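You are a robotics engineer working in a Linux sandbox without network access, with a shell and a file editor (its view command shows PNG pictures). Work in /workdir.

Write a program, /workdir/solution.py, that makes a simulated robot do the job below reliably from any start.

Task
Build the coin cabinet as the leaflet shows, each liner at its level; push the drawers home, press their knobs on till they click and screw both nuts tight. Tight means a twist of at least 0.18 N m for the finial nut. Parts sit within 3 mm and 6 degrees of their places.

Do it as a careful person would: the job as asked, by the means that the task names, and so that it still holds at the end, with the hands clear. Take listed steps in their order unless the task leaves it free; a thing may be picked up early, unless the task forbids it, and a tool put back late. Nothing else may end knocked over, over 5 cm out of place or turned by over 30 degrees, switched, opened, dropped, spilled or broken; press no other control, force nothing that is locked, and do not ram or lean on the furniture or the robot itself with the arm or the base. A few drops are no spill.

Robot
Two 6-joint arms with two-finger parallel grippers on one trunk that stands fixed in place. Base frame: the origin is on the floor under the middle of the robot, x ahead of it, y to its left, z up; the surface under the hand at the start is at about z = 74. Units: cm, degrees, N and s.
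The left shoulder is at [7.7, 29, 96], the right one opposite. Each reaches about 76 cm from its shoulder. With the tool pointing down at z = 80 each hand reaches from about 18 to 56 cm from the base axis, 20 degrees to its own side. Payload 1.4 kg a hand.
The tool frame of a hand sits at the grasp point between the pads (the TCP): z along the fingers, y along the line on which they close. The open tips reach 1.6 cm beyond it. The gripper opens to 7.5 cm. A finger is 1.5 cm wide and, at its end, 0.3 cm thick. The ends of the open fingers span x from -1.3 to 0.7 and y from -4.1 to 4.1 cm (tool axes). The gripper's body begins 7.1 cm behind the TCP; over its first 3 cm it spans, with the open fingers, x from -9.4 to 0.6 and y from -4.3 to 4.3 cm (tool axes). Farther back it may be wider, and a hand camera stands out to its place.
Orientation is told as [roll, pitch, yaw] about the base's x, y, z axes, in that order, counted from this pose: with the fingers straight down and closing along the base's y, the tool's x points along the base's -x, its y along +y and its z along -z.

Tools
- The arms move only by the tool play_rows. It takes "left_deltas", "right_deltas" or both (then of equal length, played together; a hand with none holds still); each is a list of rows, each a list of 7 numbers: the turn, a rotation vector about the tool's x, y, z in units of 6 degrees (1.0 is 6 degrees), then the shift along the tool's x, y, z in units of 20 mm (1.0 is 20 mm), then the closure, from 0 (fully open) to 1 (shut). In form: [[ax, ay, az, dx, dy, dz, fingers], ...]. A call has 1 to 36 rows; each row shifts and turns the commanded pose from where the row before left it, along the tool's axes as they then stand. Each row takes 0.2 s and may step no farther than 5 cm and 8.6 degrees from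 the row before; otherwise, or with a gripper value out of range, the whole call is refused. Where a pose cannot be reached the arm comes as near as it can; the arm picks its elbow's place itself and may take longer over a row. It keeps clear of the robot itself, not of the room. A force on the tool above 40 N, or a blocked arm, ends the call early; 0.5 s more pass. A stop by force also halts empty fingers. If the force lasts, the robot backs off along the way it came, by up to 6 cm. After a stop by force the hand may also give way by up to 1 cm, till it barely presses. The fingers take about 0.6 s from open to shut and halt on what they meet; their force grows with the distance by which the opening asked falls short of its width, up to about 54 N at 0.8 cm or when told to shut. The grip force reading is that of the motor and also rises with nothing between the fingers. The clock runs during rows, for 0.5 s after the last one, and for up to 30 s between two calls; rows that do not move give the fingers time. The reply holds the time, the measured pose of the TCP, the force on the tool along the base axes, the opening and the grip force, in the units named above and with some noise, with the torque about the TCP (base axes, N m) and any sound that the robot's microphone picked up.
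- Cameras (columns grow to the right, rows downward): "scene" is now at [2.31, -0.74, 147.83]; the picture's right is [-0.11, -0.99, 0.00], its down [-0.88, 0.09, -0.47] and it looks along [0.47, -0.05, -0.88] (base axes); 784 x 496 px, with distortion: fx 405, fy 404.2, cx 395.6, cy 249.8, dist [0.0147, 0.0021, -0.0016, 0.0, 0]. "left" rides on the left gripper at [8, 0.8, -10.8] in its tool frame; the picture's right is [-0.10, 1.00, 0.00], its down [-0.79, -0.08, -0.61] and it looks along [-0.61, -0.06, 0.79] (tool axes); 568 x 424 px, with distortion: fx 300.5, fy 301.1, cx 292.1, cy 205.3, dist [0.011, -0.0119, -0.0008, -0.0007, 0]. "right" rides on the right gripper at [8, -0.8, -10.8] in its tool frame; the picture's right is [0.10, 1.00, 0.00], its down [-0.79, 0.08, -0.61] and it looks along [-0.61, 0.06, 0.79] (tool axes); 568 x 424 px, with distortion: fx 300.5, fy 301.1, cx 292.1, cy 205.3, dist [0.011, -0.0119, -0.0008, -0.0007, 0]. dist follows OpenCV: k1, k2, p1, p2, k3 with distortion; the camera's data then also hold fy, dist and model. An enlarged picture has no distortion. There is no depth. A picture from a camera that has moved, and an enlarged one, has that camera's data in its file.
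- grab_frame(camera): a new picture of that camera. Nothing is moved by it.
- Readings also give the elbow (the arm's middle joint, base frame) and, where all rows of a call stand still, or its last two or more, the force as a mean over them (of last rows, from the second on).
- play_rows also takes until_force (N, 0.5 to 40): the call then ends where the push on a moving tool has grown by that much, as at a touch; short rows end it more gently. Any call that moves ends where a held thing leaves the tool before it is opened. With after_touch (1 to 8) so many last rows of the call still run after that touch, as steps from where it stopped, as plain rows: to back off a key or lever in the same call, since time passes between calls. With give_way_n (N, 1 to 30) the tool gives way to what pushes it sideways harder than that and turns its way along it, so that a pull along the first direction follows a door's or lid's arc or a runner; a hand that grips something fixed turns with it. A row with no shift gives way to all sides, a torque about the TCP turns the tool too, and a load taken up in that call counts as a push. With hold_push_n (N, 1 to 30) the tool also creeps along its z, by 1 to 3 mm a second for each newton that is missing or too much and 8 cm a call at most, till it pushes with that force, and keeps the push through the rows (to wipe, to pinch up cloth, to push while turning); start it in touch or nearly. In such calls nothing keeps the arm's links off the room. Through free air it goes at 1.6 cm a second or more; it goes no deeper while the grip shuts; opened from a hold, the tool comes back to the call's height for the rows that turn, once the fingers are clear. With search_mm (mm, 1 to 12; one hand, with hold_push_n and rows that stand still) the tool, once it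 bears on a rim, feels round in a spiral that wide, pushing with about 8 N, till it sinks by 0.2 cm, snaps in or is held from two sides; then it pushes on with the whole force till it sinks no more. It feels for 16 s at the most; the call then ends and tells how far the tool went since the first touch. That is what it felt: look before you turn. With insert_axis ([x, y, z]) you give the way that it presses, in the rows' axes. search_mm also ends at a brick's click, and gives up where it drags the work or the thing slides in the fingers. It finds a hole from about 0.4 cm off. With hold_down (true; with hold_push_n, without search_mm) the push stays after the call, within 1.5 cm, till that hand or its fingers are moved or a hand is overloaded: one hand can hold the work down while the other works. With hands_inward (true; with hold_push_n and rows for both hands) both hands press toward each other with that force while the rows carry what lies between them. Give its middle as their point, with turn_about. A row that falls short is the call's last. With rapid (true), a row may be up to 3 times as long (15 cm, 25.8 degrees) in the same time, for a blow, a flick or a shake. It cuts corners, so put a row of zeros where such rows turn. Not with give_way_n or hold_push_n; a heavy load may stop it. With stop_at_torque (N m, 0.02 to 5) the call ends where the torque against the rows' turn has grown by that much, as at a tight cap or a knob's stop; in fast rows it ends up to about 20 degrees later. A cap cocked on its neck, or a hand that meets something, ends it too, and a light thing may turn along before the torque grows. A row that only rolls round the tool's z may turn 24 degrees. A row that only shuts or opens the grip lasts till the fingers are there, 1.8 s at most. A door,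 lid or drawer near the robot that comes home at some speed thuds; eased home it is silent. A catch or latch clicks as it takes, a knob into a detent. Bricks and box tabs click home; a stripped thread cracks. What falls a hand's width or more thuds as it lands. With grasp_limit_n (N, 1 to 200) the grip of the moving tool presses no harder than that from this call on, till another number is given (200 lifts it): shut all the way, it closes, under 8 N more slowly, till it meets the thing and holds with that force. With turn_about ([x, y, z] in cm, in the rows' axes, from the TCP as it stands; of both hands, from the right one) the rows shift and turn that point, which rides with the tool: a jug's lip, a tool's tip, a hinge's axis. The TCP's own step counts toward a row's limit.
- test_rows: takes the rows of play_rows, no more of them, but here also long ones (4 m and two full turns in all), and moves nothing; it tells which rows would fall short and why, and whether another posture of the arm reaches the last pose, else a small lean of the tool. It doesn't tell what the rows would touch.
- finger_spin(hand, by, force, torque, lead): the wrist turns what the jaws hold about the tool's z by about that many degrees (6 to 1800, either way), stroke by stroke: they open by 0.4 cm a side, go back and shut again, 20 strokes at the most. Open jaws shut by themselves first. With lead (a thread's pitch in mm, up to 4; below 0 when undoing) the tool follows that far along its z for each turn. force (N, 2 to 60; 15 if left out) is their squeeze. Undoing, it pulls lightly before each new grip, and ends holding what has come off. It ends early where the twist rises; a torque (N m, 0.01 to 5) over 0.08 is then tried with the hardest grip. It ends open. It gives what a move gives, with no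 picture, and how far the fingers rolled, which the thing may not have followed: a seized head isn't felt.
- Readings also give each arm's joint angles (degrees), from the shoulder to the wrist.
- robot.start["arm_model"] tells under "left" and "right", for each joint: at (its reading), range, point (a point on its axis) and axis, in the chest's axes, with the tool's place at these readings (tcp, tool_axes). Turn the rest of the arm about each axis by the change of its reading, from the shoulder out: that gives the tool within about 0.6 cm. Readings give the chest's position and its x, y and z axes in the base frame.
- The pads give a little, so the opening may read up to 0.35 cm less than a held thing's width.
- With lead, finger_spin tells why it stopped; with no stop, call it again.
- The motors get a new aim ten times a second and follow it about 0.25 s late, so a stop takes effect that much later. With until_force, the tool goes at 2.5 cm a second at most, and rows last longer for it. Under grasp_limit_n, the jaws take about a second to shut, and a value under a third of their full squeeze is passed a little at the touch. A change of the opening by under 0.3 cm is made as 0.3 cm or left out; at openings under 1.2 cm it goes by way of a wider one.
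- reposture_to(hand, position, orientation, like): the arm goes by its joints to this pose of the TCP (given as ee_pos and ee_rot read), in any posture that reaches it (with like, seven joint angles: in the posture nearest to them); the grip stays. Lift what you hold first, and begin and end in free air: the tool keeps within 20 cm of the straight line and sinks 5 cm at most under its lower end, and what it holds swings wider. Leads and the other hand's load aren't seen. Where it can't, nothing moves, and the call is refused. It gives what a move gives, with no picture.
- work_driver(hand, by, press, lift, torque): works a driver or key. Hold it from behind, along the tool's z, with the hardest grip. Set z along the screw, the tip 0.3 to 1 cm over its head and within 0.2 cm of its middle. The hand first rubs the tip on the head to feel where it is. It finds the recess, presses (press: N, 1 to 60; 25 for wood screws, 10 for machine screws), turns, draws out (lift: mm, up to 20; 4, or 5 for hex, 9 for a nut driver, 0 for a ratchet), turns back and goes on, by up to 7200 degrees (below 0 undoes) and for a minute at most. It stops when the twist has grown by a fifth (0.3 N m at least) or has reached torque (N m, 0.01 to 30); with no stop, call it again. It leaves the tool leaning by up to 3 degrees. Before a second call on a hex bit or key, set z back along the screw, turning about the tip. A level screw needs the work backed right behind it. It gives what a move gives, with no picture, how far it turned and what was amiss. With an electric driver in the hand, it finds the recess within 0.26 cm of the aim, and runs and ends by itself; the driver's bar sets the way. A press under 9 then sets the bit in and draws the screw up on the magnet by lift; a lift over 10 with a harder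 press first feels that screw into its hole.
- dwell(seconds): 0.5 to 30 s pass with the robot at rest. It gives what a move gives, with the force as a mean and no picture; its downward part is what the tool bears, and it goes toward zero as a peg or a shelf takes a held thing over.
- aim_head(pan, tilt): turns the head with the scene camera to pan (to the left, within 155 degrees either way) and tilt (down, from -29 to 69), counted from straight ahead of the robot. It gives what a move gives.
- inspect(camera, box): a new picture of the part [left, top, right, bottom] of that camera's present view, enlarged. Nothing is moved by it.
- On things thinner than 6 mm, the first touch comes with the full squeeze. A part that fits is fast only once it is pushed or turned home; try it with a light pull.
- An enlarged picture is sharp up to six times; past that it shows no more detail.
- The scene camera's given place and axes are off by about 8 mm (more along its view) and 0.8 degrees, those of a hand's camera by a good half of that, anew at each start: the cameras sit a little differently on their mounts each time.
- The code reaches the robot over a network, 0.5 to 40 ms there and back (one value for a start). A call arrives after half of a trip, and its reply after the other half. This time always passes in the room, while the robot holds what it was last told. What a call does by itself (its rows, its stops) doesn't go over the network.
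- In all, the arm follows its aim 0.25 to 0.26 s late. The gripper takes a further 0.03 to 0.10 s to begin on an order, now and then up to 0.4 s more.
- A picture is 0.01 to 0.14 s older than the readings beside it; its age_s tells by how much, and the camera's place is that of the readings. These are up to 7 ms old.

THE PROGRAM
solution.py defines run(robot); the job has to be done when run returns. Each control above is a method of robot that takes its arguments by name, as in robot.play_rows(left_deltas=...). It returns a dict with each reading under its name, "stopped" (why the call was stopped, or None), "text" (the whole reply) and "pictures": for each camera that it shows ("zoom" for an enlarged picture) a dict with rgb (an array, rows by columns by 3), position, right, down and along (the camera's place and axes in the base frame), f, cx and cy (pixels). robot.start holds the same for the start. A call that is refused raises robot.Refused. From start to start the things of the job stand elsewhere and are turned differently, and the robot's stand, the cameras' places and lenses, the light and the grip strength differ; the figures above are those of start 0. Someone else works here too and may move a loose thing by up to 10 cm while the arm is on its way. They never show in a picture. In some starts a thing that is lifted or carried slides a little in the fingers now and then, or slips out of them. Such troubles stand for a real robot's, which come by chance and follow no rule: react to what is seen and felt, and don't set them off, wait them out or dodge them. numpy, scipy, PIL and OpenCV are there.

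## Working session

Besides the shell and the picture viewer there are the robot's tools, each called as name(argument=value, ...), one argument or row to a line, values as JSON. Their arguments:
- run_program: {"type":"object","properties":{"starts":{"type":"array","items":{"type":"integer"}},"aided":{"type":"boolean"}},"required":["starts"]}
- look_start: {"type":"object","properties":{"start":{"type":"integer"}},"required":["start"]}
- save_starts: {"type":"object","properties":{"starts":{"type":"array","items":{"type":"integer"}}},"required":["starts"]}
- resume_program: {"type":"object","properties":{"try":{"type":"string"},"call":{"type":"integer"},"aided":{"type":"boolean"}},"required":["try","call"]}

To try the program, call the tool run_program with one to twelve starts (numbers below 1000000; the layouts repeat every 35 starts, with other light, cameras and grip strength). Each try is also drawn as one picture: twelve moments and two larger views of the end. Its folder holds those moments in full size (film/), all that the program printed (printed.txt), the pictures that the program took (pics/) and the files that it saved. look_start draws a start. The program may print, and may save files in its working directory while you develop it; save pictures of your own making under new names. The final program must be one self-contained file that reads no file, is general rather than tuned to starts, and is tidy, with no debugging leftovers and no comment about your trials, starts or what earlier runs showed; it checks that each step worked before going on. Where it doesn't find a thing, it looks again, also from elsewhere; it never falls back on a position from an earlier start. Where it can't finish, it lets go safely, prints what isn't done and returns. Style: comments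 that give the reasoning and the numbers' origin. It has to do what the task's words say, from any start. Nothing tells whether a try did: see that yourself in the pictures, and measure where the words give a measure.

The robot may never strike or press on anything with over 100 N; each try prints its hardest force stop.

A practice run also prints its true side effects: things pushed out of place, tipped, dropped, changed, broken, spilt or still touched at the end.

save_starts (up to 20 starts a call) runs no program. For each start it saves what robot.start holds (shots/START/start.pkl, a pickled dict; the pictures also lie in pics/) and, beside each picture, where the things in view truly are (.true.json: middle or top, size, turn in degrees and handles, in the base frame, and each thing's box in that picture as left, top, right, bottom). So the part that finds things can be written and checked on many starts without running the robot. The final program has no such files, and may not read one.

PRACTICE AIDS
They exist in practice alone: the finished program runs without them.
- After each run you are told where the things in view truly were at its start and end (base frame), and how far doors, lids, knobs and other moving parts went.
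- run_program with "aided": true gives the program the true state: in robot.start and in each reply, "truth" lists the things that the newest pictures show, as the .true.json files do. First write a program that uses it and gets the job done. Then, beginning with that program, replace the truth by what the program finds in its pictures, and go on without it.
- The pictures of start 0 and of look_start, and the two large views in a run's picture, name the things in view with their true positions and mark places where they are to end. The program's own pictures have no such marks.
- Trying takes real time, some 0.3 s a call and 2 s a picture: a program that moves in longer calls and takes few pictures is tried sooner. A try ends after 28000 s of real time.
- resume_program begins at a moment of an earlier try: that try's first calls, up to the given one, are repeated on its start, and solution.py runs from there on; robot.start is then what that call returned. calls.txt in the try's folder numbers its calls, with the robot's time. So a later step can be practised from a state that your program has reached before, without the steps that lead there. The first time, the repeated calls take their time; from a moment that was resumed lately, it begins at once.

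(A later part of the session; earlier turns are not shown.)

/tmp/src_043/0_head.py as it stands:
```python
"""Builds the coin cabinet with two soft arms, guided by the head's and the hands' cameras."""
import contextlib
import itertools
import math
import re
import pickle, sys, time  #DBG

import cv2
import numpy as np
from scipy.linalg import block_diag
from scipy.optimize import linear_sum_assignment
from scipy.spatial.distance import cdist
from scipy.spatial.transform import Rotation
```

```bash
cd /workdir; sed -n 291,560p src/j_*
```

```text
                 for azimuth in range(-120, 121, 15) for dip in (10, 30, 50, 70) for roll in range(0, 360, 45)]
        # These places in the tool's frame show in the free half of the picture, well beyond the fingertips.
        T = np.array([pose(point, R) @ pose((0.45 * (d - 7), 0, -d)) for R in turns for d in distances])
        q, slack = arm.backward(T)
        eyes = at_many(T, arm.camera.T[:3, 3])
        sine = np.linalg.norm(np.cross(unit(point - eyes), unit(point - self.head.T[:3, 3])), axis=1)
        score = sine - 0.02 * np.linalg.norm(point - eyes, axis=1) - 0.0005 * np.abs(q - arm.q).sum(1) - 0.5 * arm.unlucky(q)
        score -= 0.8 * np.clip(0.3 - unit(eyes - point) @ outward, 0, 1)
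        order = [k for k in np.argsort(-score) if slack[k] > 8 and sine[k] > 0.5][:400]
        worker, here = arm.other, arm.other.q
        for worker.q in [*postures, here]:
            worker.tool.T = worker.forward(worker.q)[1]
            order = [k for k, room in zip(order, arm.room(q[order], self.obstacles(), FULL_OPENING)) if room > 1.25] if order else []
        centres, radii = worker.balls()
        marks = [at(s.world, s.shape.outline(at(inv(s.world), self.head.T[:3, 3]))[0]) for s in subjects]
        marks = [m[np.argsort(np.linalg.norm(m - point, axis=1))[:300:6]] for m in marks]

        def shown(eye, points):
            rays = unit(points - eye)
            along = np.clip((centres - eye) @ rays.T, 0, np.linalg.norm(points - eye, axis=1))
            cut = (np.linalg.norm(eye + along[..., None] * rays - centres[:, None], axis=2) < radii[:, None]).any(0)
            return np.mean(~cut & ~hidden(points, eye, self.things()))

        order = sorted(order[:90], key=lambda k: -score[k] - 0.4 * sum(math.log(shown(eyes[k], m) + 0.02) for m in marks))
        arm.open_to(FULL_OPENING)
        for k in order[:3]:
            log(' watch', arm.name, 'from', eyes[k] - point, 'sine %.2f' % sine[k], [round(shown(eyes[k], m), 2) for m in marks])  #DBG
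            if self.travel(arm, q[k], must=False):
                return True
        return False

    def nose(self, part, seat, twin):
        """The corners of the end that goes in first, in the part's frame."""
        return part.shape.corners[np.argsort(part.shape.corners @ (twin[:3, :3].T @ seat.out))[:4]]

    def see_held(self, arms, seat, points, shaken=False):
        """Measure the held part against its hosts, with a close look at these points of it. Returns whether it was seen.

        Hosts that have been shaken may lie well off their places.
        """
        self.check_grip(arms[0])
        part, wide = arms[0].held, {host: 12 * doubt for host, doubt in seat.hosts.items()}
        around = at(part.world, corners(points.min(0) - 2, points.max(0) + 2))
        if self.look(arms, {**(wide if shaken else seat.hosts), part: IN_HAND}, around, around if isinstance(part.shape, Turned) else None):
            return True
        # The part may have swivelled about the middle of the pads.
        before, pivot = part.T, np.array([-0.4, 0, 0.8])
        for angle in (0, 20, -20, 40, -40):
            part.T = pose(pivot, rot(EY, angle)) @ pose(-pivot) @ before
            if self.measure(arms, {**wide, part: SLID}, 0.62 if angle else 0.5):
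                return True
        part.T = before
        return False

    def line_up(self, arms, seat, twin, within):
        """Hold the part just clear of its seat and square to it, by sight."""
        arm, part = arms[0], arms[0].held
        for _ in range(4):
            # A part can be set down by feel alone.
            if not self.see_held(arms, seat, self.nose(part, seat, twin)) and seat.gates:
                raise Trouble(f'the {part.name} or its place is not seen')
            goal, points = seat.pose(seat.hover, twin) @ inv(part.T), at(part.T, self.nose(part, seat, twin))
            miss = arm.miss(goal, points)
            log('  line up: miss %.2f' % miss, gap(part.world, seat.pose(seat.hover, twin)) * (1, 1, 1, 57, 57, 57))  #DBG
            arm.settle(goal, points, within, 3)
            if miss < 3 * within:
                break

    def astray(self, arm, seat, twin):
        """How far the held part's nose lies beside its way in, at the worst corner."""
        part = arm.held
        return arm.miss(seat.pose(seat.depth(part), twin) @ inv(part.T), at(part.T, self.nose(part, seat, twin)))

    def step(self, arm, seat, twin, stride, steer):
        """Move the held part in by the stride and take out the share steer of its sideways error."""
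        part = arm.held
        now = seat.depth(part)
        here, *ahead = arm.reach([seat.pose(d, twin) @ inv(part.T) for d in spaced(now, now - stride, 1)])
        arm.play(arm.paced(arm.aim + ahead - here + steer * (here - arm.q), 4))
        log('   step %.2f -> %.2f astray %.2f' % (stride, seat.depth(part), self.astray(arm, seat, twin)), gap(inv(seat.where()) @ part.world, inv(seat.where()) @ seat.pose(seat.depth(part), twin)) * (1, 1, 1, 57, 57, 57), 'lag', (arm.aim - arm.q).round(1), 'F', arm.force)  #DBG
        self.check_grip(arm)
        return now - seat.depth(part)

    def feed(self, arm, seat, twin, depth, stride, steer, patience):
        """Move the held part in to the depth. Returns False if something stops it.

        patience is by how many cm the part may fall behind its steps; 0.1 cm is 2 to 3 N downward.
        Sideways the arm is softer, and both the steps and the patience grow with that.
        """
        owed, scale = 0.0, np.clip(arm.softness(seat.outward(), arm.tool.T[:3, 3]) / 0.1, 1, 3)
        while (left := seat.depth(arm.held) - depth) > 0.04:
            asked = min(stride * math.sqrt(scale), left + 0.02 + owed)
            owed = max(0, owed + asked - self.step(arm, seat, twin, asked, steer))
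            if owed > patience * scale:
                return False
            # A long part that has caught with one corner swivels in the fingers and pushes the hand aside.
            if 1 < seat.depth(arm.held) < seat.first and self.astray(arm, seat, twin) > 0.75:
                raise Trouble(f'the {arm.held.name} has caught')
        return True

    def wiggle(self, arm, seat, twin, radius):
        """Rub the part round on what stops it, in three widening turns, until it sinks in."""
        part = arm.held
        now = seat.depth(part)
        nose = at(part.world, self.nose(part, seat, twin).mean(0))
        push = arm.lead(-2.5 * seat.outward(), nose)
        # The arm is stiff upward, so a level seat gets half the radius that way.
        sideways = seat.where()[:3, 1]
        across = np.cross(seat.outward(), sideways) * (1, 1, 0.5)
        for shares in np.linspace(0, 1, 36).reshape(3, 12):
            poses = []
            for share in shares:
                angle, r = 6 * np.pi * share, radius * (0.4 + 0.6 * share)
                T = seat.where() @ pose(now * seat.out, rot(seat.out, 3 * r * math.sin(1.6 * angle))) @ twin @ inv(part.T)
                poses.append(shifted(T, r * (math.cos(angle) * across + math.sin(angle) * sideways)))
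            # While the joints keep moving, their friction cancels out: the spiral needs no lead but the push.
            arm.play(arm.reach(poses) + push)
            log('   wiggle %.2f: %.2f' % (radius, seat.depth(part)), gap(inv(seat.where()) @ part.world, inv(seat.where()) @ seat.pose(seat.depth(part), twin)) * (1, 1, 1, 57, 57, 57), 'lag', (arm.aim - arm.q).round(1), 'F', arm.force)  #DBG
            if now - seat.depth(part) > 0.15:
                break
        arm.play(arm.paced([arm.reach(seat.pose(seat.depth(part), twin) @ inv(part.T)) + push], 4))

    def pass_gate(self, arm, seat, twin, gate, steer):
        """Ease the part through a place where it has to fit. Returns whether it went through."""
        beyond = max(gate - 0.6, gate / 2)
        for radius in (0.6, 0.9, 1.2, None):
            if self.feed(arm, seat, twin, beyond, 0.17, steer, 0.3 if radius == 0.6 else 0.4):
                return True
            if radius:
                self.wiggle(arm, seat, twin, radius)
        return False

    def feed_in(self, arm, seat, stop):
        """Take the part from its hover through the gates and home. Returns whether it got there."""
        part, twin, first = arm.held, stop.twin, seat.first
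        # The joints take up their play on the way down; the last errors go just above the first gate.
        self.feed(arm, seat, twin, first + 0.3, 0.25, 0.7, 1.2)
        for _ in range(5 * bool(seat.gates)):
            if self.astray(arm, seat, twin) > 0.08 and seat.depth(part) > first + 0.05:
                self.step(arm, seat, twin, 0.02, 0.7)
        for gate in seat.gates:
            if gate < first and not self.feed(arm, seat, twin, gate + 0.25, 0.8, 0.2, 0.7):
                return False
            if not self.pass_gate(arm, seat, twin, gate, 0.3 if gate == first else 0):
                return False
        self.feed(arm, seat, twin, stop.short + 0.3, 0.8, 0.3 * bool(seat.sink), 0.7)
        # A part that goes all the way is fed on until it bears on its seat.
        self.feed(arm, seat, twin, stop.short or -0.6, 0.17, 0, 0.25)
        if seat.depth(part) > stop.short + 0.3:
            return False
        if seat.sink:
            rest = seat.rest(seat.depth(part))
            self.feed(arm, Seat(lambda: rest), twin, 0, 0.25, 0, 0.6)
        return True

    def let_go(self, arm, host):
        part = arm.held
        arm.relax()
        part.attach(host)
        arm.held = None
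        arm.open_to(self.best_opening(arm, part, arm.tool.T, arm.grip))
        arm.slide(drawn_back(arm.tool.T, arm.grip.back + 0.3))

    def looks_home(self, arms, seat, stop):
        """A host that slid away under the push would have felt the same as a part that went in."""
        part = arms[0].held
        self.see_held(arms, seat, part.shape.corners)
        log('  fed in: off %.2f' % seat.off(part, stop.short))  #DBG
        return seat.off(part, stop.short) < 0.55

    def put(self, arm, seat, stop, host, finish=None):
        """Carry the held part to its seat, feed it in and let go. finish() fastens it or checks on it before that."""
        part, twin, arms = arm.held, stop.twin, [arm]
        log('PUT', part.name, arm.name, seat.where()[:3, 3], stop.short)  #DBG
        self.travel(arm, arm.reach(seat.pose(seat.hover + 0.4, twin) @ inv(part.T)))
        if seat.gates:
            way = [seat.pose(d, twin) @ inv(part.T) for d in spaced(seat.hover, stop.short, 5)]
            mouth = at(seat.pose(seat.gates[0], twin), self.nose(part, seat, twin).mean(0))
            postures = list(arm.reach(way + [drawn_back(way[-1], arm.grip.back)]))
            if self.watch(arm.other, mouth, [part, *seat.hosts], postures, outward=seat.outward()):
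                arms.append(arm.other)
        for _ in range(4):
            self.line_up(arms, seat, twin, 0.12 if seat.gates else 0.3)
            # After a stop by force the part is drawn out as after any other failure, if it is still held.
            with contextlib.suppress(Trouble):
                if self.feed_in(arm, seat, stop) and (finish is None or finish(arms, seat, stop)):
                    break
            self.check_grip(arm)
            if self.clicked():
                break
            arm.relax()
            arm.slide(shifted(arm.tool.T, seat.outward() * (seat.hover + 0.5 - seat.depth(part))), 4)
            seen = self.see_held(arms, seat, part.shape.corners, shaken=True)
            log('  drawn out', seen, seat.depth(part))  #DBG
            # A pin that has stuck in its hole draws the drawer along; the fingertips will press it on.
            if seen and part.kind == 'knob' and seat.depth(part) < 0.8 * PIN_LENGTH:
                break
        else:
            raise Trouble(f'the {part.name} does not go in')
        self.let_go(arm, host)
        around = at(part.world, part.shape.corners)
        seen = (self.look(arms, {**seat.hosts, part: spread(0.15, 1)}, around, around if isinstance(part.shape, Turned) else None)
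                or self.measure(arms, {**{host: 9 * doubt for host, doubt in seat.hosts.items()}, part: spread(0.3, 2)}))
        log(' placed', part.name, seen, 'off %.2f' % seat.off(part, stop.short), gap(inv(seat.where()) @ part.world, inv(seat.where()) @ seat.pose(stop.short, twin)) * (1, 1, 1, 57, 57, 57))  #DBG
        if not (seen and seat.takes(part)):
            raise Trouble(f'the {part.name} is not seen in its place')

    def find_in_seat(self, part, seat, host):
        """Look for a part that was let go or lost near its seat. Returns whether it is home there.

        One that has stuck on its way in counts as loose again.
        """
        arm = min(self.arms, key=lambda a: np.linalg.norm(a.base - seat.where()[:3, 3]))
        part.found, part.parent = True, host
        part.move_to(seat.rest(0))
        arms = [arm] * self.watch(arm, part.middle, [part], outward=seat.outward())
        around = at(part.world, part.shape.corners)
        self.look(arms, seat.hosts or {self.plinth: NUDGED}, around, around if isinstance(part.shape, Turned) else None)
        doubt = spread(0.15 + 0.4 * np.abs(host.world[:3, :3].T @ seat.outward()), 2)
        for depth in spaced(0, seat.first, 1.2):
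            part.move_to(seat.rest(depth))
            if self.measure(arms, {**seat.hosts, part: doubt}, SEEN):
                if seat.takes(part):
                    return True
                part.way_out = seat.outward() * (seat.hover - seat.depth(part))
                part.attach(None)
                return False
        part.attach(None)
        part.found = False
        return False

    def push(self, body, point, seat, beyond, doubt, finish=None):
        """Push the body into its seat, and try to by beyond, with the fingertips at this point of its front.

        finish() may press on from there.
        """
        def see():
            if not self.look([arm], {**seat.hosts, body: doubt}, at(body.world, body.shape.corners)):
                raise Trouble(f'the {body.name} is not seen')

        # The room is judged with the body at home and the fingers a little short of it.
        now, way_out = body.world, seat.outward() * (seat.depth(body) + 1)
        body.move_to(seat.where())
        try:
            arm, grip = best_grip(self.arms, [Stop(seat.pose(0.4, pose(point)), way_out)], pokes(), self.obstacles())
        finally:
            body.move_to(now)
        poke = pose(point) @ grip.T
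        self.park(arm.other)
        arm.open_to(0, grasp_limit_n=20)
        self.travel(arm, arm.reach(seat.pose(seat.depth(body) + 1.3, poke)))
        see()
        arm.settle(seat.pose(seat.depth(body) + 0.6, poke), within=0.2, tries=2)
        arm.slide(seat.pose(0.3, poke), 3)
        arm.settle(seat.pose(-beyond, poke), within=0.08, tries=4)
        log(' pushed', gap(arm.tool.T, seat.pose(0, poke)) * (1, 1, 1, 57, 57, 57), arm.force)  #DBG
        if finish:
            finish(arm)
        arm.relax()
        arm.slide(seat.pose(2.5, poke))
        body.move_to(seat.where())
        see()
```

```bash
cd /workdir; cat src/k_*; cat src/y_*; cat dev/final_run.py
```

```text
# ---------------------------------------------------------------------------
# The job, in the leaflet's order
# ---------------------------------------------------------------------------
PANEL_X = 51.0      # as far out as this the fingers still close square on a panel that faces the robot
DRAGGED = spread((0.6, 0.6, 0.005), (0.03, 0.03, 2))        # the doubt in a tray that was slid along
TIGHT = 0.3         # N m; 0.18 are asked for, and the pads slip on the knurl long before the thread could strip
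SLIDING = spread((0.3, 0.08, 0.02), (0.2, 0.2, 0.7))        # the doubt in a drawer on its rails
LOOSE_FIT = spread((0.08, 0.08, 0.03), (0.4, 0.4, 0.7))     # the play of a part in its seat


class Job(Hands):
    def prepare(self):
        for arm in self.arms:
            self.park(arm)
        self.turn_head(0, 58)
        self.survey(self.overview())
        log('missing', [p.name for p in self.parts if not p.found], self.order)  #DBG
        if self.order is None:
            raise Trouble('the leaflet could not be read')
        for arm, tray in zip(self.arms, self.trays.values()):
            self.get_bearings(arm, tray)
            self.park(arm)
        self.look_around(self.parts)

    def look_around(self, wanted):
        """Search for the wanted parts that the head does not find with the hands' cameras, which see behind things."""
        for x, y in itertools.product((-6, 18), (-14, 14, -40, 40)):
            point = at(self.between, (x, y, 0))
            arm = self.left if y > 0 else self.right
            if not all(part.found for part in wanted) and not arm.held and self.watch(arm, point, distances=(20, 26)):
                self.look([arm], {})
                overview = Overview([arm.view()])
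                for part in wanted:
                    if not part.found and part.kind in FACES:
                        self.search(part, overview)
                self.search_brass(overview)
                log('looked around', x, y, [p.name for p in self.parts if not p.found])  #DBG
                self.park(arm)

    def in_cabinet(self, T):
        return lambda: self.plinth.world @ T

    def site(self, x=40.0, yaw=0.0):
        """A place for the cabinet midway between the trays and clear of the leaflet.

        Facing the robot at x = 40, both hands reach over its rods and square on to its back.
        """
        T = self.between
        x = min(x, self.fixtures['leaflet'].T[0, 3] - (10.5 if yaw else 12.5))
        return flat_pose(*at(T, (x - T[0, 3], 0, 0))[:2], TABLE_Z, yaw_of(T) + yaw)

    def keep_free(self):
        """The room that the cabinet and the way of its drawers take up at either of its sites."""
        return Body('site', slab((-18, 14), both(11), (0, 15)), self.site())

    def clear(self, zone):
        """Set the loose parts aside that lie in the zone."""
        for part in self.parts:
            if part.found and part.parent is None and part is not self.plinth:
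                balls = skin(part, np.eye(4))
                if clearance(balls[None, :, :3], balls[:, 3], [zone])[0] < 0:
                    log('CLEAR', part.name)  #DBG
                    self.set_aside(part, self.spots(part, [self.keep_free()]))

    def set_plinth(self):
        site = self.site()
        self.clear(Body('site', slab(both(7.3), both(9.2), (0, 15)), site))
        seen = False
        for _ in range(5):
            for arm in self.arms:
                self.park(arm)
            seen |= self.orient_plinth()
            distance, angle = apart(self.plinth.T, site)[0], wrap(yaw_of(self.plinth.T) - yaw_of(site))
            log('plinth', seen, distance, angle)  #DBG
            if seen and distance < 1.5 and abs(angle) < 5:
                return
            if not seen and abs(angle) > 90:
                self.plinth.T = self.plinth.T @ flat_pose(0, 0, 0, 180)
            # More than a quarter turn would cross the hands, so a larger one is made in two goes.
            self.carry_plinth(site @ flat_pose(0, 0, 0, angle / 2 if seen and abs(angle) > 105 else 0), 12.5)
        raise Trouble('the plinth does not face the front')

    def turn_cabinet(self, slack=1):
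        """The hand rolls by 118 degrees at most. For its camera to pass over the cabinet when it brings a
        knob, the front has to be farther out and turned away from the right shoulder.

        Pressing on knobs may shift it; it is brought back once it is off by slack times 1.5 cm or 5 degrees.
        """
        site = self.site(45.0, -12.0)
        # The lowest drawer will need the room in front.
        zone = slab(both(7.6), both(9.5), (0, 15))
        zone.solid((-17, 0), both(6.3), (PLINTH_HEIGHT, 15))
        for _ in range(2):
            distance, angle = apart(self.plinth.T, site)
            log('cabinet', distance, angle)  #DBG
            if max(distance / 1.5, angle / 5) < slack or any(arm.held for arm in self.arms):
                return
            self.clear(Body('site', zone, site))
            for arm in self.arms:
                self.park(arm)
            self.carry_plinth(site, ROD_TIP - 0.6)

    def need(self, part):
        """Search for the part if it has been lost."""
        if not part.found:
            for arm in self.arms:
                self.park(arm)
            self.survey(self.overview())
            self.look_around([part])
        if not part.found:
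            raise Trouble(f'the {part.name} is not found')

    def fit_part(self, part, seat, host, finish=None):
        # After a mishap the part may well be in its seat.
        if (part.parent is host or not part.found) and self.find_in_seat(part, seat, host):
            return
        self.need(part)
        arm, stop = self.fetch(part, seat)
        self.put(arm, seat, stop, host, finish or self.looks_home)

    def fit_side(self, side, y):
        seat = Seat(self.in_cabinet(pose((0, y, SIDE_FOOT))), {self.plinth: NUDGED},
                    (ROD_TIP - SIDE_FOOT, PLINTH_HEIGHT - SIDE_FOOT))
        self.fit_part(side, seat, self.plinth)

    def between_sides(self, x, z):
        """The pose at the height z of the cabinet, midway between the sides as they truly stand."""
        def where():
            left, right = (at(side.T, (x, 0, z - SIDE_FOOT)) for side in self.sides)
            return self.plinth.world @ flat_pose(*(left + right)[:2] / 2, z, math.degrees(math.atan2(right[0] - left[0], 2 * ROD_Y)))
        return where

    def carcass(self):
        return {self.plinth: NUDGED, **dict.fromkeys(self.sides, LOOSE_FIT)}

    def fit_back(self):
        mouth = self.between_sides(4.81, TOP_FOOT)
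        drop = TOP_FOOT - PLINTH_HEIGHT
        self.fit_part(self.back, Seat(lambda: mouth() @ pose((0, 0, -drop)), self.carcass(), (drop, drop - 0.53)), self.plinth)

    def fit_liner(self, i):
        """The drawers are alike, so the liner goes into any that it can be brought to."""
        def seat(drawer):
            # The drawer's front stands 1.1 cm above its walls and is passed a little to the rear.
            return Seat(lambda: drawer.world @ pose(LINER_SEAT), {drawer: NUDGED}, (DRAWER_WALL - LINER_SEAT[2],),
                        air=1.45, aside=0.35 * EX)

        liner, drawers = self.liners[self.order[i]], self.drawers
        if liner.found and liner.parent is None and liner.way_out is None:
            k = next((k for k in range(i, 4) if drawers[k].found
                      and self.plan(liner, seat(drawers[k]).stops(liner.kind), lambda: self.spots(liner))), i)
            drawers[i], drawers[k] = drawers[k], drawers[i]
        self.need(drawers[i])
        # Right before the robot's plate there is no room for the hand.
        point = at(drawers[i].world, LINER_SEAT)
        if point[0] < 30 and not any(np.isfinite(ease(arm, seat(drawers[i]).stops(liner.kind), self.grips[liner.kind],
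                                                      self.obstacles(liner)).max()) for arm in self.arms):
            self.set_aside(drawers[i], [s for s in self.spots(drawers[i], [self.keep_free()]) if 30 < at(s.T, LINER_SEAT)[0] < 44])
        self.fit_part(liner, seat(drawers[i]), drawers[i])

    def fit_drawer(self, drawer, level):
        # It goes in half a centimetre high, to clear the rails' ends, and is let go where the hand has room.
        shorts = (1.5, 2.5, 3.3) if level > PLINTH_HEIGHT else (1.5, 2.5, 3.5, 4.5)
        self.fit_part(drawer, Seat(self.between_sides(DRAWER_FRONT, level + 0.5), self.carcass(), (DRAWER_LENGTH,),
                                   -EX, shorts, sink=0.5), self.plinth)

    def push_home(self, drawer, level, click=False):
        """Push on the drawer's front, or on its knob, until it is flush with the sides and, if need be, a click is heard."""
        seat = Seat(self.between_sides(DRAWER_FRONT, level), self.carcass(), out=-EX)
        knob = next((k for k in self.knobs if k.parent is drawer), None)
        for beyond in (0.1, 0.3, 0.6, None):
            log('push home', seat.depth(drawer))  #DBG
            loose = click and not self.clicked()
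            # 0.3 cm are allowed; the cameras are good to 0.1 cm.
            if seat.depth(drawer) < (0.2 if knob else 0.14) and not loose:
                return
            if beyond is None:
                raise Trouble(f'{knob.name} does not click' if loose else f'{drawer.name} does not go home')
            point = (-KNOB_LENGTH * bool(knob), 0, KNOB_HOLE)
            self.push(drawer, point, seat, beyond, SLIDING, (lambda arm: self.press(arm, knob, seat)) if loose else None)

    def choose(self, parts, i, seat):
        """Of alike parts, bring the one that is easiest to get to the seat to the place i in their list."""
        scores = {}
        for k in range(i, len(parts)):
            if parts[i].found and parts[i].parent is None and parts[k].found and max(scores.values(), default=-9) < -2:
                move = self.plan(parts[k], seat.stops(parts[k].kind), lambda: self.spots(parts[k]))
                scores[k] = move.score if move else -np.inf
        k = max(scores, key=scores.get, default=i)
        log('choose', scores)  #DBG
        parts[i], parts[k] = parts[k], parts[i]
        return parts[i]

    def fit_knob(self, i):
        def finish(arms, seat, stop):
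            arm = arms[0]
            if not self.clicked():
                # The drawer and the grip give, so a pin beside the hole feels much like one in it.
                self.see_held(arms, seat, knob.shape.corners)
                log('  pin: depth %.2f astray %.2f' % (seat.depth(knob), self.astray(arm, seat, stop.twin)), 'drawer out %.2f' % (DRAWER_FRONT - drawer.T[0, 3]))  #DBG
                if seat.depth(knob) > 0.7 * PIN_LENGTH:
                    return False
                if (ajar := DRAWER_FRONT - drawer.T[0, 3]) > 0.3:
                    arm.slide(shifted(arm.tool.T, -ajar * seat.outward()), 3)
                    drawer.T = shifted(drawer.T, ajar * EX)
                self.press(arm, knob, seat)
            if self.clicked():
                knob.move_to(seat.pose(0, stop.twin))
            return self.clicked()

        drawer = self.drawers[i]
        seat = Seat(lambda: drawer.world @ pose((0, 0, KNOB_HOLE), rot(EY, -90)),
                    {self.plinth: NUDGED, drawer: SLIDING}, (PIN_LENGTH,), air=0.6)
        if not self.clicked() and self.knobs[i].parent is None:
            self.turn_cabinet(2)
        knob = self.choose(self.knobs, i, seat)
        if not self.clicked():
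            self.fit_part(knob, seat, drawer, finish)
        knob.found, knob.parent = True, drawer
        knob.move_to(seat.where())
        self.push_home(drawer, DRAWER_LEVELS[i], click=True)

    def press(self, arm, knob, seat):
        """Press on the knob harder and harder, until it snaps in or the cabinet slides away, as it does at about 15 N."""
        point, start, inward = knob.middle, arm.tool.T[:3, 3], -seat.outward()
        for force in range(4, 21, 2):
            if self.clicked() or (arm.tool.T[:3, 3] - start) @ inward > 0.8:
                break
            # The cabinet would tip at about 0.6 N m; pressing down as well, 12 cm from its rear edge, keeps it standing.
            push = force * inward - max(0, force * (point[2] - TABLE_Z) - 60) / 12 * EZ
            # A pin that has caught on the rim comes free when it is rubbed round.
            rub = [2.5 * rot(inward, angle) @ EZ for angle in range(0, 360, 60)] * (force >= 8)
            arm.play(arm.paced([arm.q + arm.lead(push + side, point) for side in [*rub, 0]], 3))
            log('  press', force, (arm.tool.T[:3, 3] - start) @ seat.where()[:3, :3], arm.force, arm.heard)  #DBG
        arm.relax()
        # A pin that has found its hole has 0.4 cm to go at most.
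        self.plinth.T = shifted(self.plinth.T, max(0, (arm.tool.T[:3, 3] - start) @ inward - 0.4) * inward * (1, 1, 0))

    def fit_top(self):
        if self.top.found and self.top.parent is None and self.top.way_out is None:
            self.turn_cabinet(2)
        self.fit_part(self.top, Seat(self.in_cabinet(pose((0, 0, TOP_FOOT))), {self.plinth: NUDGED}, (ROD_TIP - TOP_FOOT,)),
                      self.plinth)

    def fit_nut(self, i, y):
        rest = TOP_FOOT + TOP_THICKNESS + NUT_RUN
        seat = Seat(self.in_cabinet(pose((0, y, rest))), {self.plinth: NUDGED, self.top: LOOSE_FIT}, (ROD_TIP - rest,), air=0.7)
        self.fit_part(self.choose(self.nuts, i, seat), seat, self.plinth)

    def longest_stroke(self, nut):
        """By how many degrees the nut can be turned in one stroke at most, and the arm and the grip that begin it."""
        strokes = []
        for arm, T in itertools.product(self.arms, spinners()):
            poses = np.array([flat_pose(0, 0, 0, -angle) @ T for angle in range(0, 720, 6)])
            q, slack = arm.backward(nut.world @ poses)
            good = (slack > 4) & (arm.room(q, self.obstacles(nut), NUT_WIDTH + 1.8, wary=False) > 0.2)
            good[1:] &= np.abs(np.diff(q, axis=0)).max(1) < 20
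            # The hand comes and goes at a stroke's beginning.
            starts = np.flatnonzero(arm.backward(drawn_back(nut.world @ poses[:60], 3.3))[1] > 2)
            strokes += [(6 * good[k:].argmin() - 6, arm, Grip(poses[k], NUT_WIDTH, 0, 3.3)) for k in starts]
        return max(strokes, key=lambda stroke: stroke[0], default=(0, None, None))

    def screw_tight(self, nut):
        """Run the nut down with a light grip until it bears, then tighten it slowly with the hardest."""
        def hold(angle):
            return nut.world @ flat_pose(0, 0, -NUT_PITCH * angle / 360, -angle) @ grip.T

        span, arm, grip = self.longest_stroke(nut)
        log('SCREW', arm and arm.name, span)  #DBG
        if span < 45:
            raise Trouble(f'no hand can turn the {nut.name}')
        self.park(arm.other)
        self.close_on(arm, nut, grip, lambda: hold(0), 20)
        home, bears = TOP_FOOT + TOP_THICKNESS, False
        for _ in range(int(NUT_RUN / NUT_PITCH * 360 / span) + 8):
            angles = spaced(0, min(span, 70), 2) if bears else spaced(0, span, 8)
            felt = arm.twist(arm.reach([hold(angle) for angle in angles]), TIGHT if bears else TIGHT / 2)
            turned = wrap(-yaw_of(arm.tool.T @ inv(hold(0))) - 120) + 120
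            log('  stroke', round(turned), felt, arm.torque, gap(arm.tool.T, hold(turned))[:3], arm.opening, 'z %.2f' % (nut.T[2, 3] - home))  #DBG
            arm.open_to(NUT_WIDTH + 1.6)
            nut.T[2, 3] = home if felt else max(home, nut.T[2, 3] - NUT_PITCH * turned / 360)
            arm.play(arm.reach([hold(angle) for angle in spaced(turned, 0, 8)]))
            if bears and felt:
                break
            bears = felt
            # Each grip pulls the soft arm's aim a little aside, which would add up.
            arm.aim = arm.q
            arm.settle(hold(0), within=0.1, tries=4)
            self.pinch(arm, nut, grip, 200 if bears else 20)
        else:
            raise Trouble(f'the {nut.name} does not get tight')
        arm.slide(drawn_back(arm.tool.T, grip.back))
        around = at(nut.world, nut.shape.corners)
        seen = self.look([arm], {self.top: LOOSE_FIT, nut: spread((0.03, 0.03, 0.3), 0.3)}, around, around)
        log('  nut', seen, nut.T[:3, 3] - (0, 0, home))  #DBG
        if not seen or nut.T[2, 3] > home + 0.4:
            raise Trouble(f'the {nut.name} is not down on the top')

    def fit_board(self):
        seat = Seat(lambda: self.top.world @ pose((4.78, 0, 0.3)), {self.plinth: NUDGED, self.top: LOOSE_FIT}, (TOP_THICKNESS - 0.3,))
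        self.fit_part(self.board, seat, self.top)

    @contextlib.contextmanager
    def loaded(self, tray):
        """Within this block, what stands on the tray moves with it."""
        riders = [p for p in self.parts if p.found and p.parent is None
                  and np.all(np.abs(at(inv(tray.T), p.middle)[:2]) < tray.shape.hi[0, :2])]
        for part in riders:
            part.attach(tray)
        try:
            yield
        finally:
            for part in riders:
                part.attach(None)

    def draw_near(self, tray, panel):
        """The fingers cannot close square on a panel at the far end of the reach, and askew it would jam
        in its slot. So its tray is first drawn nearer, by the panel."""
        for _ in range(3):
            distance = panel.T[0, 3] - PANEL_X
            log('DRAW', distance)  #DBG
            if distance < 1.5 or abs(at(inv(tray.T), panel.middle)[0] - 15.2) > 1:
                return
            # The soft arm stays about a centimetre behind.
            pull = -(distance + 1) * tray.T[:3, 0]
            arm, grip = best_grip(self.arms, [Stop(panel.T, pull)], hooks(panel.kind), self.obstacles(panel))
            self.park(arm.other)
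            self.close_on(arm, panel, grip, lambda: panel.T @ grip.T, 12)
            before = arm.tool.T[:3, 3]
            arm.slide(shifted(arm.tool.T, pull), 2.5)
            arm.relax()
            with self.loaded(tray):
                tray.T = shifted(tray.T, (arm.tool.T[:3, 3] - before) * (1, 1, 0))
                arm.open_to(grip.width + 2)
                arm.slide(drawn_back(arm.tool.T, 3.5))
                if not self.look([arm], {tray: DRAGGED}, at(tray.T, tray.shape.corners)):
                    raise Trouble(f'the {tray.name} is not seen')

    def put_back(self, tray):
        """Push a tray that was drawn near back to its place, by the holder of the panel."""
        point = (14.38, 0, 2.3) if tray.kind == 'left tray' else (14.3, -5.6, 1.4)
        for _ in range(3):
            distance = (self.homes[tray] - tray.T)[:3, 3] @ tray.T[:3, 0]
            log('tray off', gap(tray.T, self.homes[tray]) * (1, 1, 1, 57, 57, 57))  #DBG
            if distance < 1.5:
                return
            home = tray.T @ pose((distance, 0, 0))
            with self.loaded(tray):
                self.push(tray, point, Seat(lambda: home, out=-EX), 0, DRAGGED)

    def steps(self):
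        """The steps' names, what does each, and whether the job has to stop if it fails."""
        left, right = self.trays.values()
        steps = [('survey', self.prepare, True), ('plinth', self.set_plinth, True),
                 ('left tray near', lambda: self.draw_near(left, self.back), False),
                 ('left side', lambda: self.fit_side(self.sides[0], ROD_Y), True),
                 ('right side', lambda: self.fit_side(self.sides[1], -ROD_Y), True),
                 ('back', self.fit_back, True), ('left tray back', lambda: self.put_back(left), False),
                 ('turn cabinet', self.turn_cabinet, False)]
        for i, level in enumerate(DRAWER_LEVELS):
            steps += [(f'liner {i + 1}', lambda i=i: self.fit_liner(i), True),
                      (f'drawer {i + 1}', lambda i=i, z=level: self.fit_drawer(self.drawers[i], z), True),
                      (f'push {i + 1}', lambda i=i, z=level: self.push_home(self.drawers[i], z), True)]
        steps += [(f'knob {i + 1}', lambda i=i: self.fit_knob(i), True) for i in range(4)]
        steps += [('top', self.fit_top, True), ('right tray near', lambda: self.draw_near(right, self.board), False)]
        for i, y in enumerate(both(ROD_Y)):
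            steps += [(f'nut {i + 1}', lambda i=i, y=y: self.fit_nut(i, y), True),
                      (f'screw {i + 1}', lambda i=i: self.screw_tight(self.nuts[i]), True)]
        return steps + [('board', self.fit_board, True), ('right tray back', lambda: self.put_back(right), False),
                        ('check', self.check_drawers, True)]

    def check_drawers(self):
        """The work on the cabinet may have shaken a drawer out."""
        for arm in self.arms:
            self.park(arm)
        front = at(self.plinth.T, corners((DRAWER_FRONT - 2, -7, 0), (DRAWER_FRONT, 7, TOP_FOOT)))
        arms = [self.right] * self.watch(self.right, front.mean(0), self.drawers, distances=(11, 16), outward=-self.plinth.T[:3, 0])
        if not self.look(arms, {**self.carcass(), **dict.fromkeys(self.drawers, SLIDING)}, front):
            raise Trouble('the drawers are not seen')
        for drawer, level in zip(self.drawers, DRAWER_LEVELS):
            self.push_home(drawer, level)

    def stand_by(self, arm):
        """Take a hand out of the head's view. What it holds stays upright."""
        if not arm.held:
            # The fingers may still be round something.
            arm.open_to(min(FULL_OPENING, arm.opening + 1.4))
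            if arm.room(arm.q[None], self.obstacles(), arm.opening, wary=False)[0] < 1:
                with contextlib.suppress(Trouble):
                    arm.slide(drawn_back(arm.tool.T, 3.3))
            return self.park(arm)
        q, slack = arm.backward(np.array([pose((x, arm.side * y, z), rot(EZ, yaw) @ arm.tool.T[:3, :3]) for x, y, z, yaw
                                          in itertools.product((24, 30, 36), (28, 36), (100, 105), range(0, 360, 20))]))
        for k in np.argsort(np.abs(q - arm.q) @ JOINT_REACH + 1000 * (slack < 3))[:3]:
            if slack[k] >= 3 and self.travel(arm, q[k], must=False):
                return None

    def unload(self, arm):
        """Set down what the hand holds, if there is a place for it."""
        if arm.held and (spot := self.best_stop(arm, self.spots(arm.held))):
            self.set_down(arm, spot)

    def abandon(self, arm):
        """What the hand could not set down in a free place is lowered until it bears on something."""
        if arm.held:
            drop = at(arm.held.world, arm.held.shape.corners)[:, 2].min() - TABLE_Z
            way, slack = arm.backward(np.array(line(arm.tool.T, shifted(arm.tool.T, -drop * EZ))))
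            with contextlib.suppress(Trouble):
                arm.play(arm.paced(way[np.minimum.accumulate(slack) > 0], 2), until_force=10)
            self.let_go(arm, None)

    def recover(self, failures):
        """Free the hands and take stock, since things may have slipped or been moved."""
        for arm in self.arms:
            arm.relax()
            if arm.held:
                with contextlib.suppress(Trouble):
                    self.check_grip(arm)
            # A fresh grip may do better, but the thin panels would not stand on their own.
            if failures > 1 and arm.held and arm.held.kind not in ('back', 'board'):
                self.unload(arm)
        for arm in sorted(self.arms, key=lambda a: a.held is not None):
            self.stand_by(arm)
        if self.between is not None:
            self.survey(self.overview())

    def attempt(self, name, step):
        """Try a step up to ten times. Returns whether it was done."""
        for arm in self.arms:
            arm.taboos, arm.heard = [], ''
        for failures in range(10):
            try:
                if failures:
                    self.recover(failures)
                step()
                return True
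            # A refused call, or a fit that breaks down on a poor picture, is met like any other trouble.
            except Exception as trouble:
                print(f'{name}: {trouble}')
                for arm in self.arms:
                    arm.taboos.append(arm.q)
                log('TROUBLE', name, trouble, '' if isinstance(trouble, Trouble) else traceback.format_exc())  #DBG
        return False

    def finish(self):
        """Leave the hands empty and clear, and the trays in their places."""
        for action, things in ((self.unload, self.arms), (self.abandon, self.arms), (self.put_back, self.homes), (self.stand_by, self.arms)):
            for thing in things:
                try:
                    action(thing)
                except Exception as trouble:
                    print(f'tidying up: {trouble}')
def run(robot):
    job, resume = dev_job(robot)
    for name, step, needed in job.steps():
        if resume and name != resume:
            continue
        resume = None
        checkpoint(job, name)
        if name == STOP:
            return
        try:
            if not job.attempt(name, step) and needed:
                print('not done:', name)
                break
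        except Exception:
            log(traceback.format_exc())
            print('failed at', name, traceback.format_exc()[-200:])
            return
    else:
        print('all done')
    checkpoint(job, 'end')
    job.finish()
def run(robot):
    job = Job(robot)
    steps = job.steps()
    for i, (name, step, needed) in enumerate(steps):
        if not job.attempt(name, step) and needed:
            print('Not done:', ', '.join(name for name, _, needed in steps[i:] if needed))
            break
    else:
        print('The cabinet is built.')
    job.finish()
```

```bash
cd /workdir; cat dev/t10.py; cat dev/ck.py; cat dev/dry.sh; ls dev; python3 dev/t10.py "045_start33,liner_1,green liner"
```

```text
# why no pick: t10.py run ck part
exec(open('/workdir/dev/ck.py').read())
for spec in sys.argv[1:]:
    run,ck,name=spec.split(','); J=load(f'runs/{run}/ck_{ck}.pkl')
    for a in J.arms: a.taboos=[]
    p=next(p for p in J.parts if p.name==name); G=J.grips[p.kind]
    print('==',spec,p.found,p.world[:3,3],'z',p.world[:3,2],'yaw',round(yaw_of(p.world)))
    for a in J.arms: why(J,a,pick_stops(p),G,J.obstacles(p),3)
    m=J.plan(p,J.spots(p),list); print('  aside', m and (m.arm.name,round(m.score,1)))
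# offline: load a checkpoint.  usage: exec(open('dev/ck.py').read()); J=load('runs/..../ck_x.pkl')
import glob,os,sys
exec(open('/workdir/src/0_head.py').read())
RESUME='';STOP='';SNAPS=0
os.makedirs('/tmp/ck',exist_ok=True); os.chdir('/tmp/ck')
exec(open('/workdir/dev/prelude.py').read()); os.chdir('/workdir')
for f in sorted(glob.glob('/workdir/src/[a-z]*.py')): exec(compile(open(f).read(),f,'exec'))
def log(*a): print(*a)
class _R: calls=0
def load(p):
    job,_=_U(open(p,'rb')).load(); job.grips=grip_table(); job.false_leads=getattr(job,'false_leads',[]); return job
def look(p):
    job,(arms,views,focus)=_U(open(p,'rb')).load(); job.false_leads=getattr(job,'false_leads',[]); return job,arms,views,focus
def show(views,bodies,things,sc=1,name='a'):
    ims=[_draw(v,bodies,things) for v in views]; h=max(i.shape[0] for i in ims)
    cv2.imwrite(f'/workdir/v/{name}.jpg',cv2.resize(np.hstack([np.pad(i,((0,h-i.shape[0]),(0,0),(0,0))) for i in ims]),None,fx=sc,fy=sc,interpolation=cv2.INTER_AREA),[1,92])
D=np.array((1,1,1,57.3,57.3,57.3))
import json
def pic(path):
    d=json.load(open(path[:-4]+'.json')); d=d.get('camera',d) if isinstance(d.get('camera'),dict) else d
    d['rgb']=cv2.imread(path)[...,::-1].copy(); return d
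def pics(run,kind=''): return sorted(glob.glob(f'/workdir/runs/{run}/pics/*{kind}.png'),key=lambda f:int(os.path.basename(f).split('_')[0]))
def why(J,a,stops,G,bodies,N=6):
    s0=ease(a,stops,G); s1=ease(a,stops,G,bodies); print(a.name,'joints ok',np.isfinite(s0).sum(),'%.1f'%s0.max(),'room ok',np.isfinite(s1).sum(),'%.1f'%s1.max()); out=[]
    for i,j in np.array(np.unravel_index(np.argsort(-s0.ravel())[:150],s0.shape)).T:
        if np.isfinite(s0[i,j]):
            T=stops[i].T@G[j].T; Ts=[drawn_back(T,G[j].back*k) for k in (0,.5,1)]+[shifted(T,stops[i].out*k) for k in (.5,1)]; q=a.backward(np.array(Ts))[0]
            out.append((a.room(q,bodies,G[j].width+.8,wary=False).min(),i,j,q,T))
    for room,i,j,q,T in sorted(out,key=lambda e:-e[0])[:N]:
        tr=clearance(placed(GUARD_BALLS,a.forward(q)[1]),GUARD_BALLS[:,3],[TRUNK]).min()
        k=TRUNK.shape; TRUNK.shape=slab((0,1),(0,1),(0,1))
        r={b.name:round(float(a.room(q,[b],G[j].width+.8,wary=False).min()),2) for b in bodies}; TRUNK.shape=k
        print('  ',round(s0[i,j],1),'g%d'%j,'z',T[:3,2],'x',T[:3,0],'trunk %.2f'%tr,q[0].round(),{k:v for k,v in r.items() if v<0.2})
def kseat(J,i):
    d=J.drawers[i]; return Seat(lambda: d.world @ pose((0, 0, KNOB_HOLE), rot(EY, -90)),{}, (PIN_LENGTH,), air=0.6)
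def snaps(run,a,b):
    L=open(f'/workdir/runs/{run}/dbg.txt').read().split('=== CHECKPOINT '); import re as _re
    on=False; out=[]
    for blk in L:
        if blk.startswith(b+' call'): break
        on=on or blk.startswith(a+' call')
        if on: out+=[int(x) for x in _re.findall(r'look #(\d+)',blk)]
    return out
def redo(run,n):
    global log,snap,dump
    J,arms,views,focus=look(f'/workdir/runs/{run}/s/{n:03d}.pkl'); J.views=views; k=log; log=lambda *a:None
    J.ok=J.measure(arms,focus); log=k; return J,arms,views,focus
def rectify(v,T,ys,zs,ppc=50):
    Y,Z=np.meshgrid(np.arange(ys[1],ys[0],-1/ppc),np.arange(zs[1],zs[0],-1/ppc)); px=v.project(at(T,np.dstack([0*Y,Y,Z])))[0]
    return v.sample(v.rgb,px)[...,::-1]
#!/bin/bash
cd /workdir; a=(); b=(); for i in "$@"; do if ((i%2)); then a+=($i); else b+=($i); fi; done
export OMP_NUM_THREADS=1 OPENBLAS_NUM_THREADS=1
python3 dev/b1.py ${a[@]} > v/o1.txt 2>&1 & python3 dev/b1.py ${b[@]} > v/o2.txt 2>&1; wait; cat v/o1.txt v/o2.txt | sort -n | grep -v "^ " | tail -40
G.json
b1.py
b2.py
b3.py
b4.py
b5.py
b6.py
ck.py
d.sh
dry.sh
e0.py
e1.py
e2.py
e3.py
e4.py
e5.py
e6.py
ed.py
ex.py
f1.py
final.sh
final_run.py
g1.py
g2.py
g3.py
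geo.py
k1.py
k2.py
k3.py
kn.py
l
l1.py
l2.py
lib.py
mk.sh
p1.py
p2.py
pa
pb.py
pb2.py
pb3.py
pb4.py
prelude.py
rs.py
s1.py
sh.py
st1.py
sum.sh
t1.py
t10.py
t11.py
t12.py
t13.py
t2.py
t3.py
t4.py
t5.py
t6.py
t7.py
t8.py
t9.py
world.py
x1.py
x2.py
x3.py
x4.py
x_drop.py
== 045_start33,liner_1,green liner True [ 46.31 -24.64  74.82] z [-0.  0.  1.] yaw 180
left joints ok 0 -inf room ok 0 -inf
right joints ok 36 -0.0 room ok 24 -0.1
   -0.0 g17 z [ 0.71 -0.   -0.7 ] x [-0.7   0.   -0.71] trunk 1.30 [ 10.  27. 137. -30.  -8.   9.] {}
   -0.0 g30 z [ 0.71 -0.   -0.7 ] x [-0.7   0.   -0.71] trunk 1.30 [ 10.  27. 137. -30.  -8.   9.] {}
   -0.1 g14 z [ 0.    0.71 -0.71] x [ 0.   -0.71 -0.71] trunk 1.30 [ -5.  46.  93.  45.  44. -95.] {}
  aside ('right', np.float64(-0.9))
```

```bash
cd /workdir; cat dev/l; grep -n "CHECKPOINT\|TROUBLE" runs/045_start33/dbg* | head -40; ls runs/045_start33 | head -50
```

```text
#!/bin/bash
# usage: l run from to : lines of a log, without the small print (A=1: with it)
d=$(ls -d /workdir/runs/$1 | tail -1); f='^travel\|   step\|^ closed\|^      [a-z]\|spot \|brass '; [ -n "$A" ] && f='^$'
awk -v a=$2 -v b=$3 'NR>=a&&NR<=b{print NR" "$0}' $d/dbg.txt | sed 's/np.float64//g; s/  */ /2g' | while IFS= read -r l; do echo "$l"; done | awk -v w=${W:-170} '{print substr($0,1,w)}' > /tmp/l.txt
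if [ -n "$A" ]; then cat /tmp/l.txt; else awk -v a=$2 -v b=$3 'NR>=a&&NR<=b && !/^travel|   step|^ closed|^      [a-z]|spot |brass /{print NR}' $d/dbg.txt | while read n; do grep "^$n " /tmp/l.txt; done; fi
1:=== CHECKPOINT survey call 0 real 1 t None
96:=== CHECKPOINT plinth call 29 real 70 t 38.0
170:=== CHECKPOINT left tray near call 160 real 202 t 211.6
181:=== CHECKPOINT left side call 178 real 223 t 234.0
236:=== CHECKPOINT right side call 238 real 278 t 296.5
294:=== CHECKPOINT back call 303 real 338 t 363.1
353:=== CHECKPOINT left tray back call 362 real 427 t 427.9
364:=== CHECKPOINT turn cabinet call 378 real 445 t 455.4
383:=== CHECKPOINT liner 1 call 409 real 482 t 492.9
384:TROUBLE liner 1 no hand can bring the green liner to its place 
404:TROUBLE liner 1 no hand can bring the green liner to its place 
422:TROUBLE liner 1 no hand can bring the green liner to its place 
440:TROUBLE liner 1 no hand can bring the green liner to its place 
458:TROUBLE liner 1 no hand can bring the green liner to its place 
476:TROUBLE liner 1 no hand can bring the green liner to its place 
494:TROUBLE liner 1 no hand can bring the green liner to its place 
512:TROUBLE liner 1 no hand can bring the green liner to its place 
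530:TROUBLE liner 1 no hand can bring the green liner to its place 
548:TROUBLE liner 1 no hand can bring the green liner to its place 
549:=== CHECKPOINT end call 564 real 699 t 572.1
calls.txt
ck_back.pkl
ck_end.pkl
ck_left_side.pkl
ck_left_tray_back.pkl
ck_left_tray_near.pkl
ck_liner_1.pkl
ck_plinth.pkl
ck_right_side.pkl
ck_survey.pkl
ck_turn_cabinet.pkl
dbg.txt
film
film.png
pics
printed.txt
s
solution.py
```

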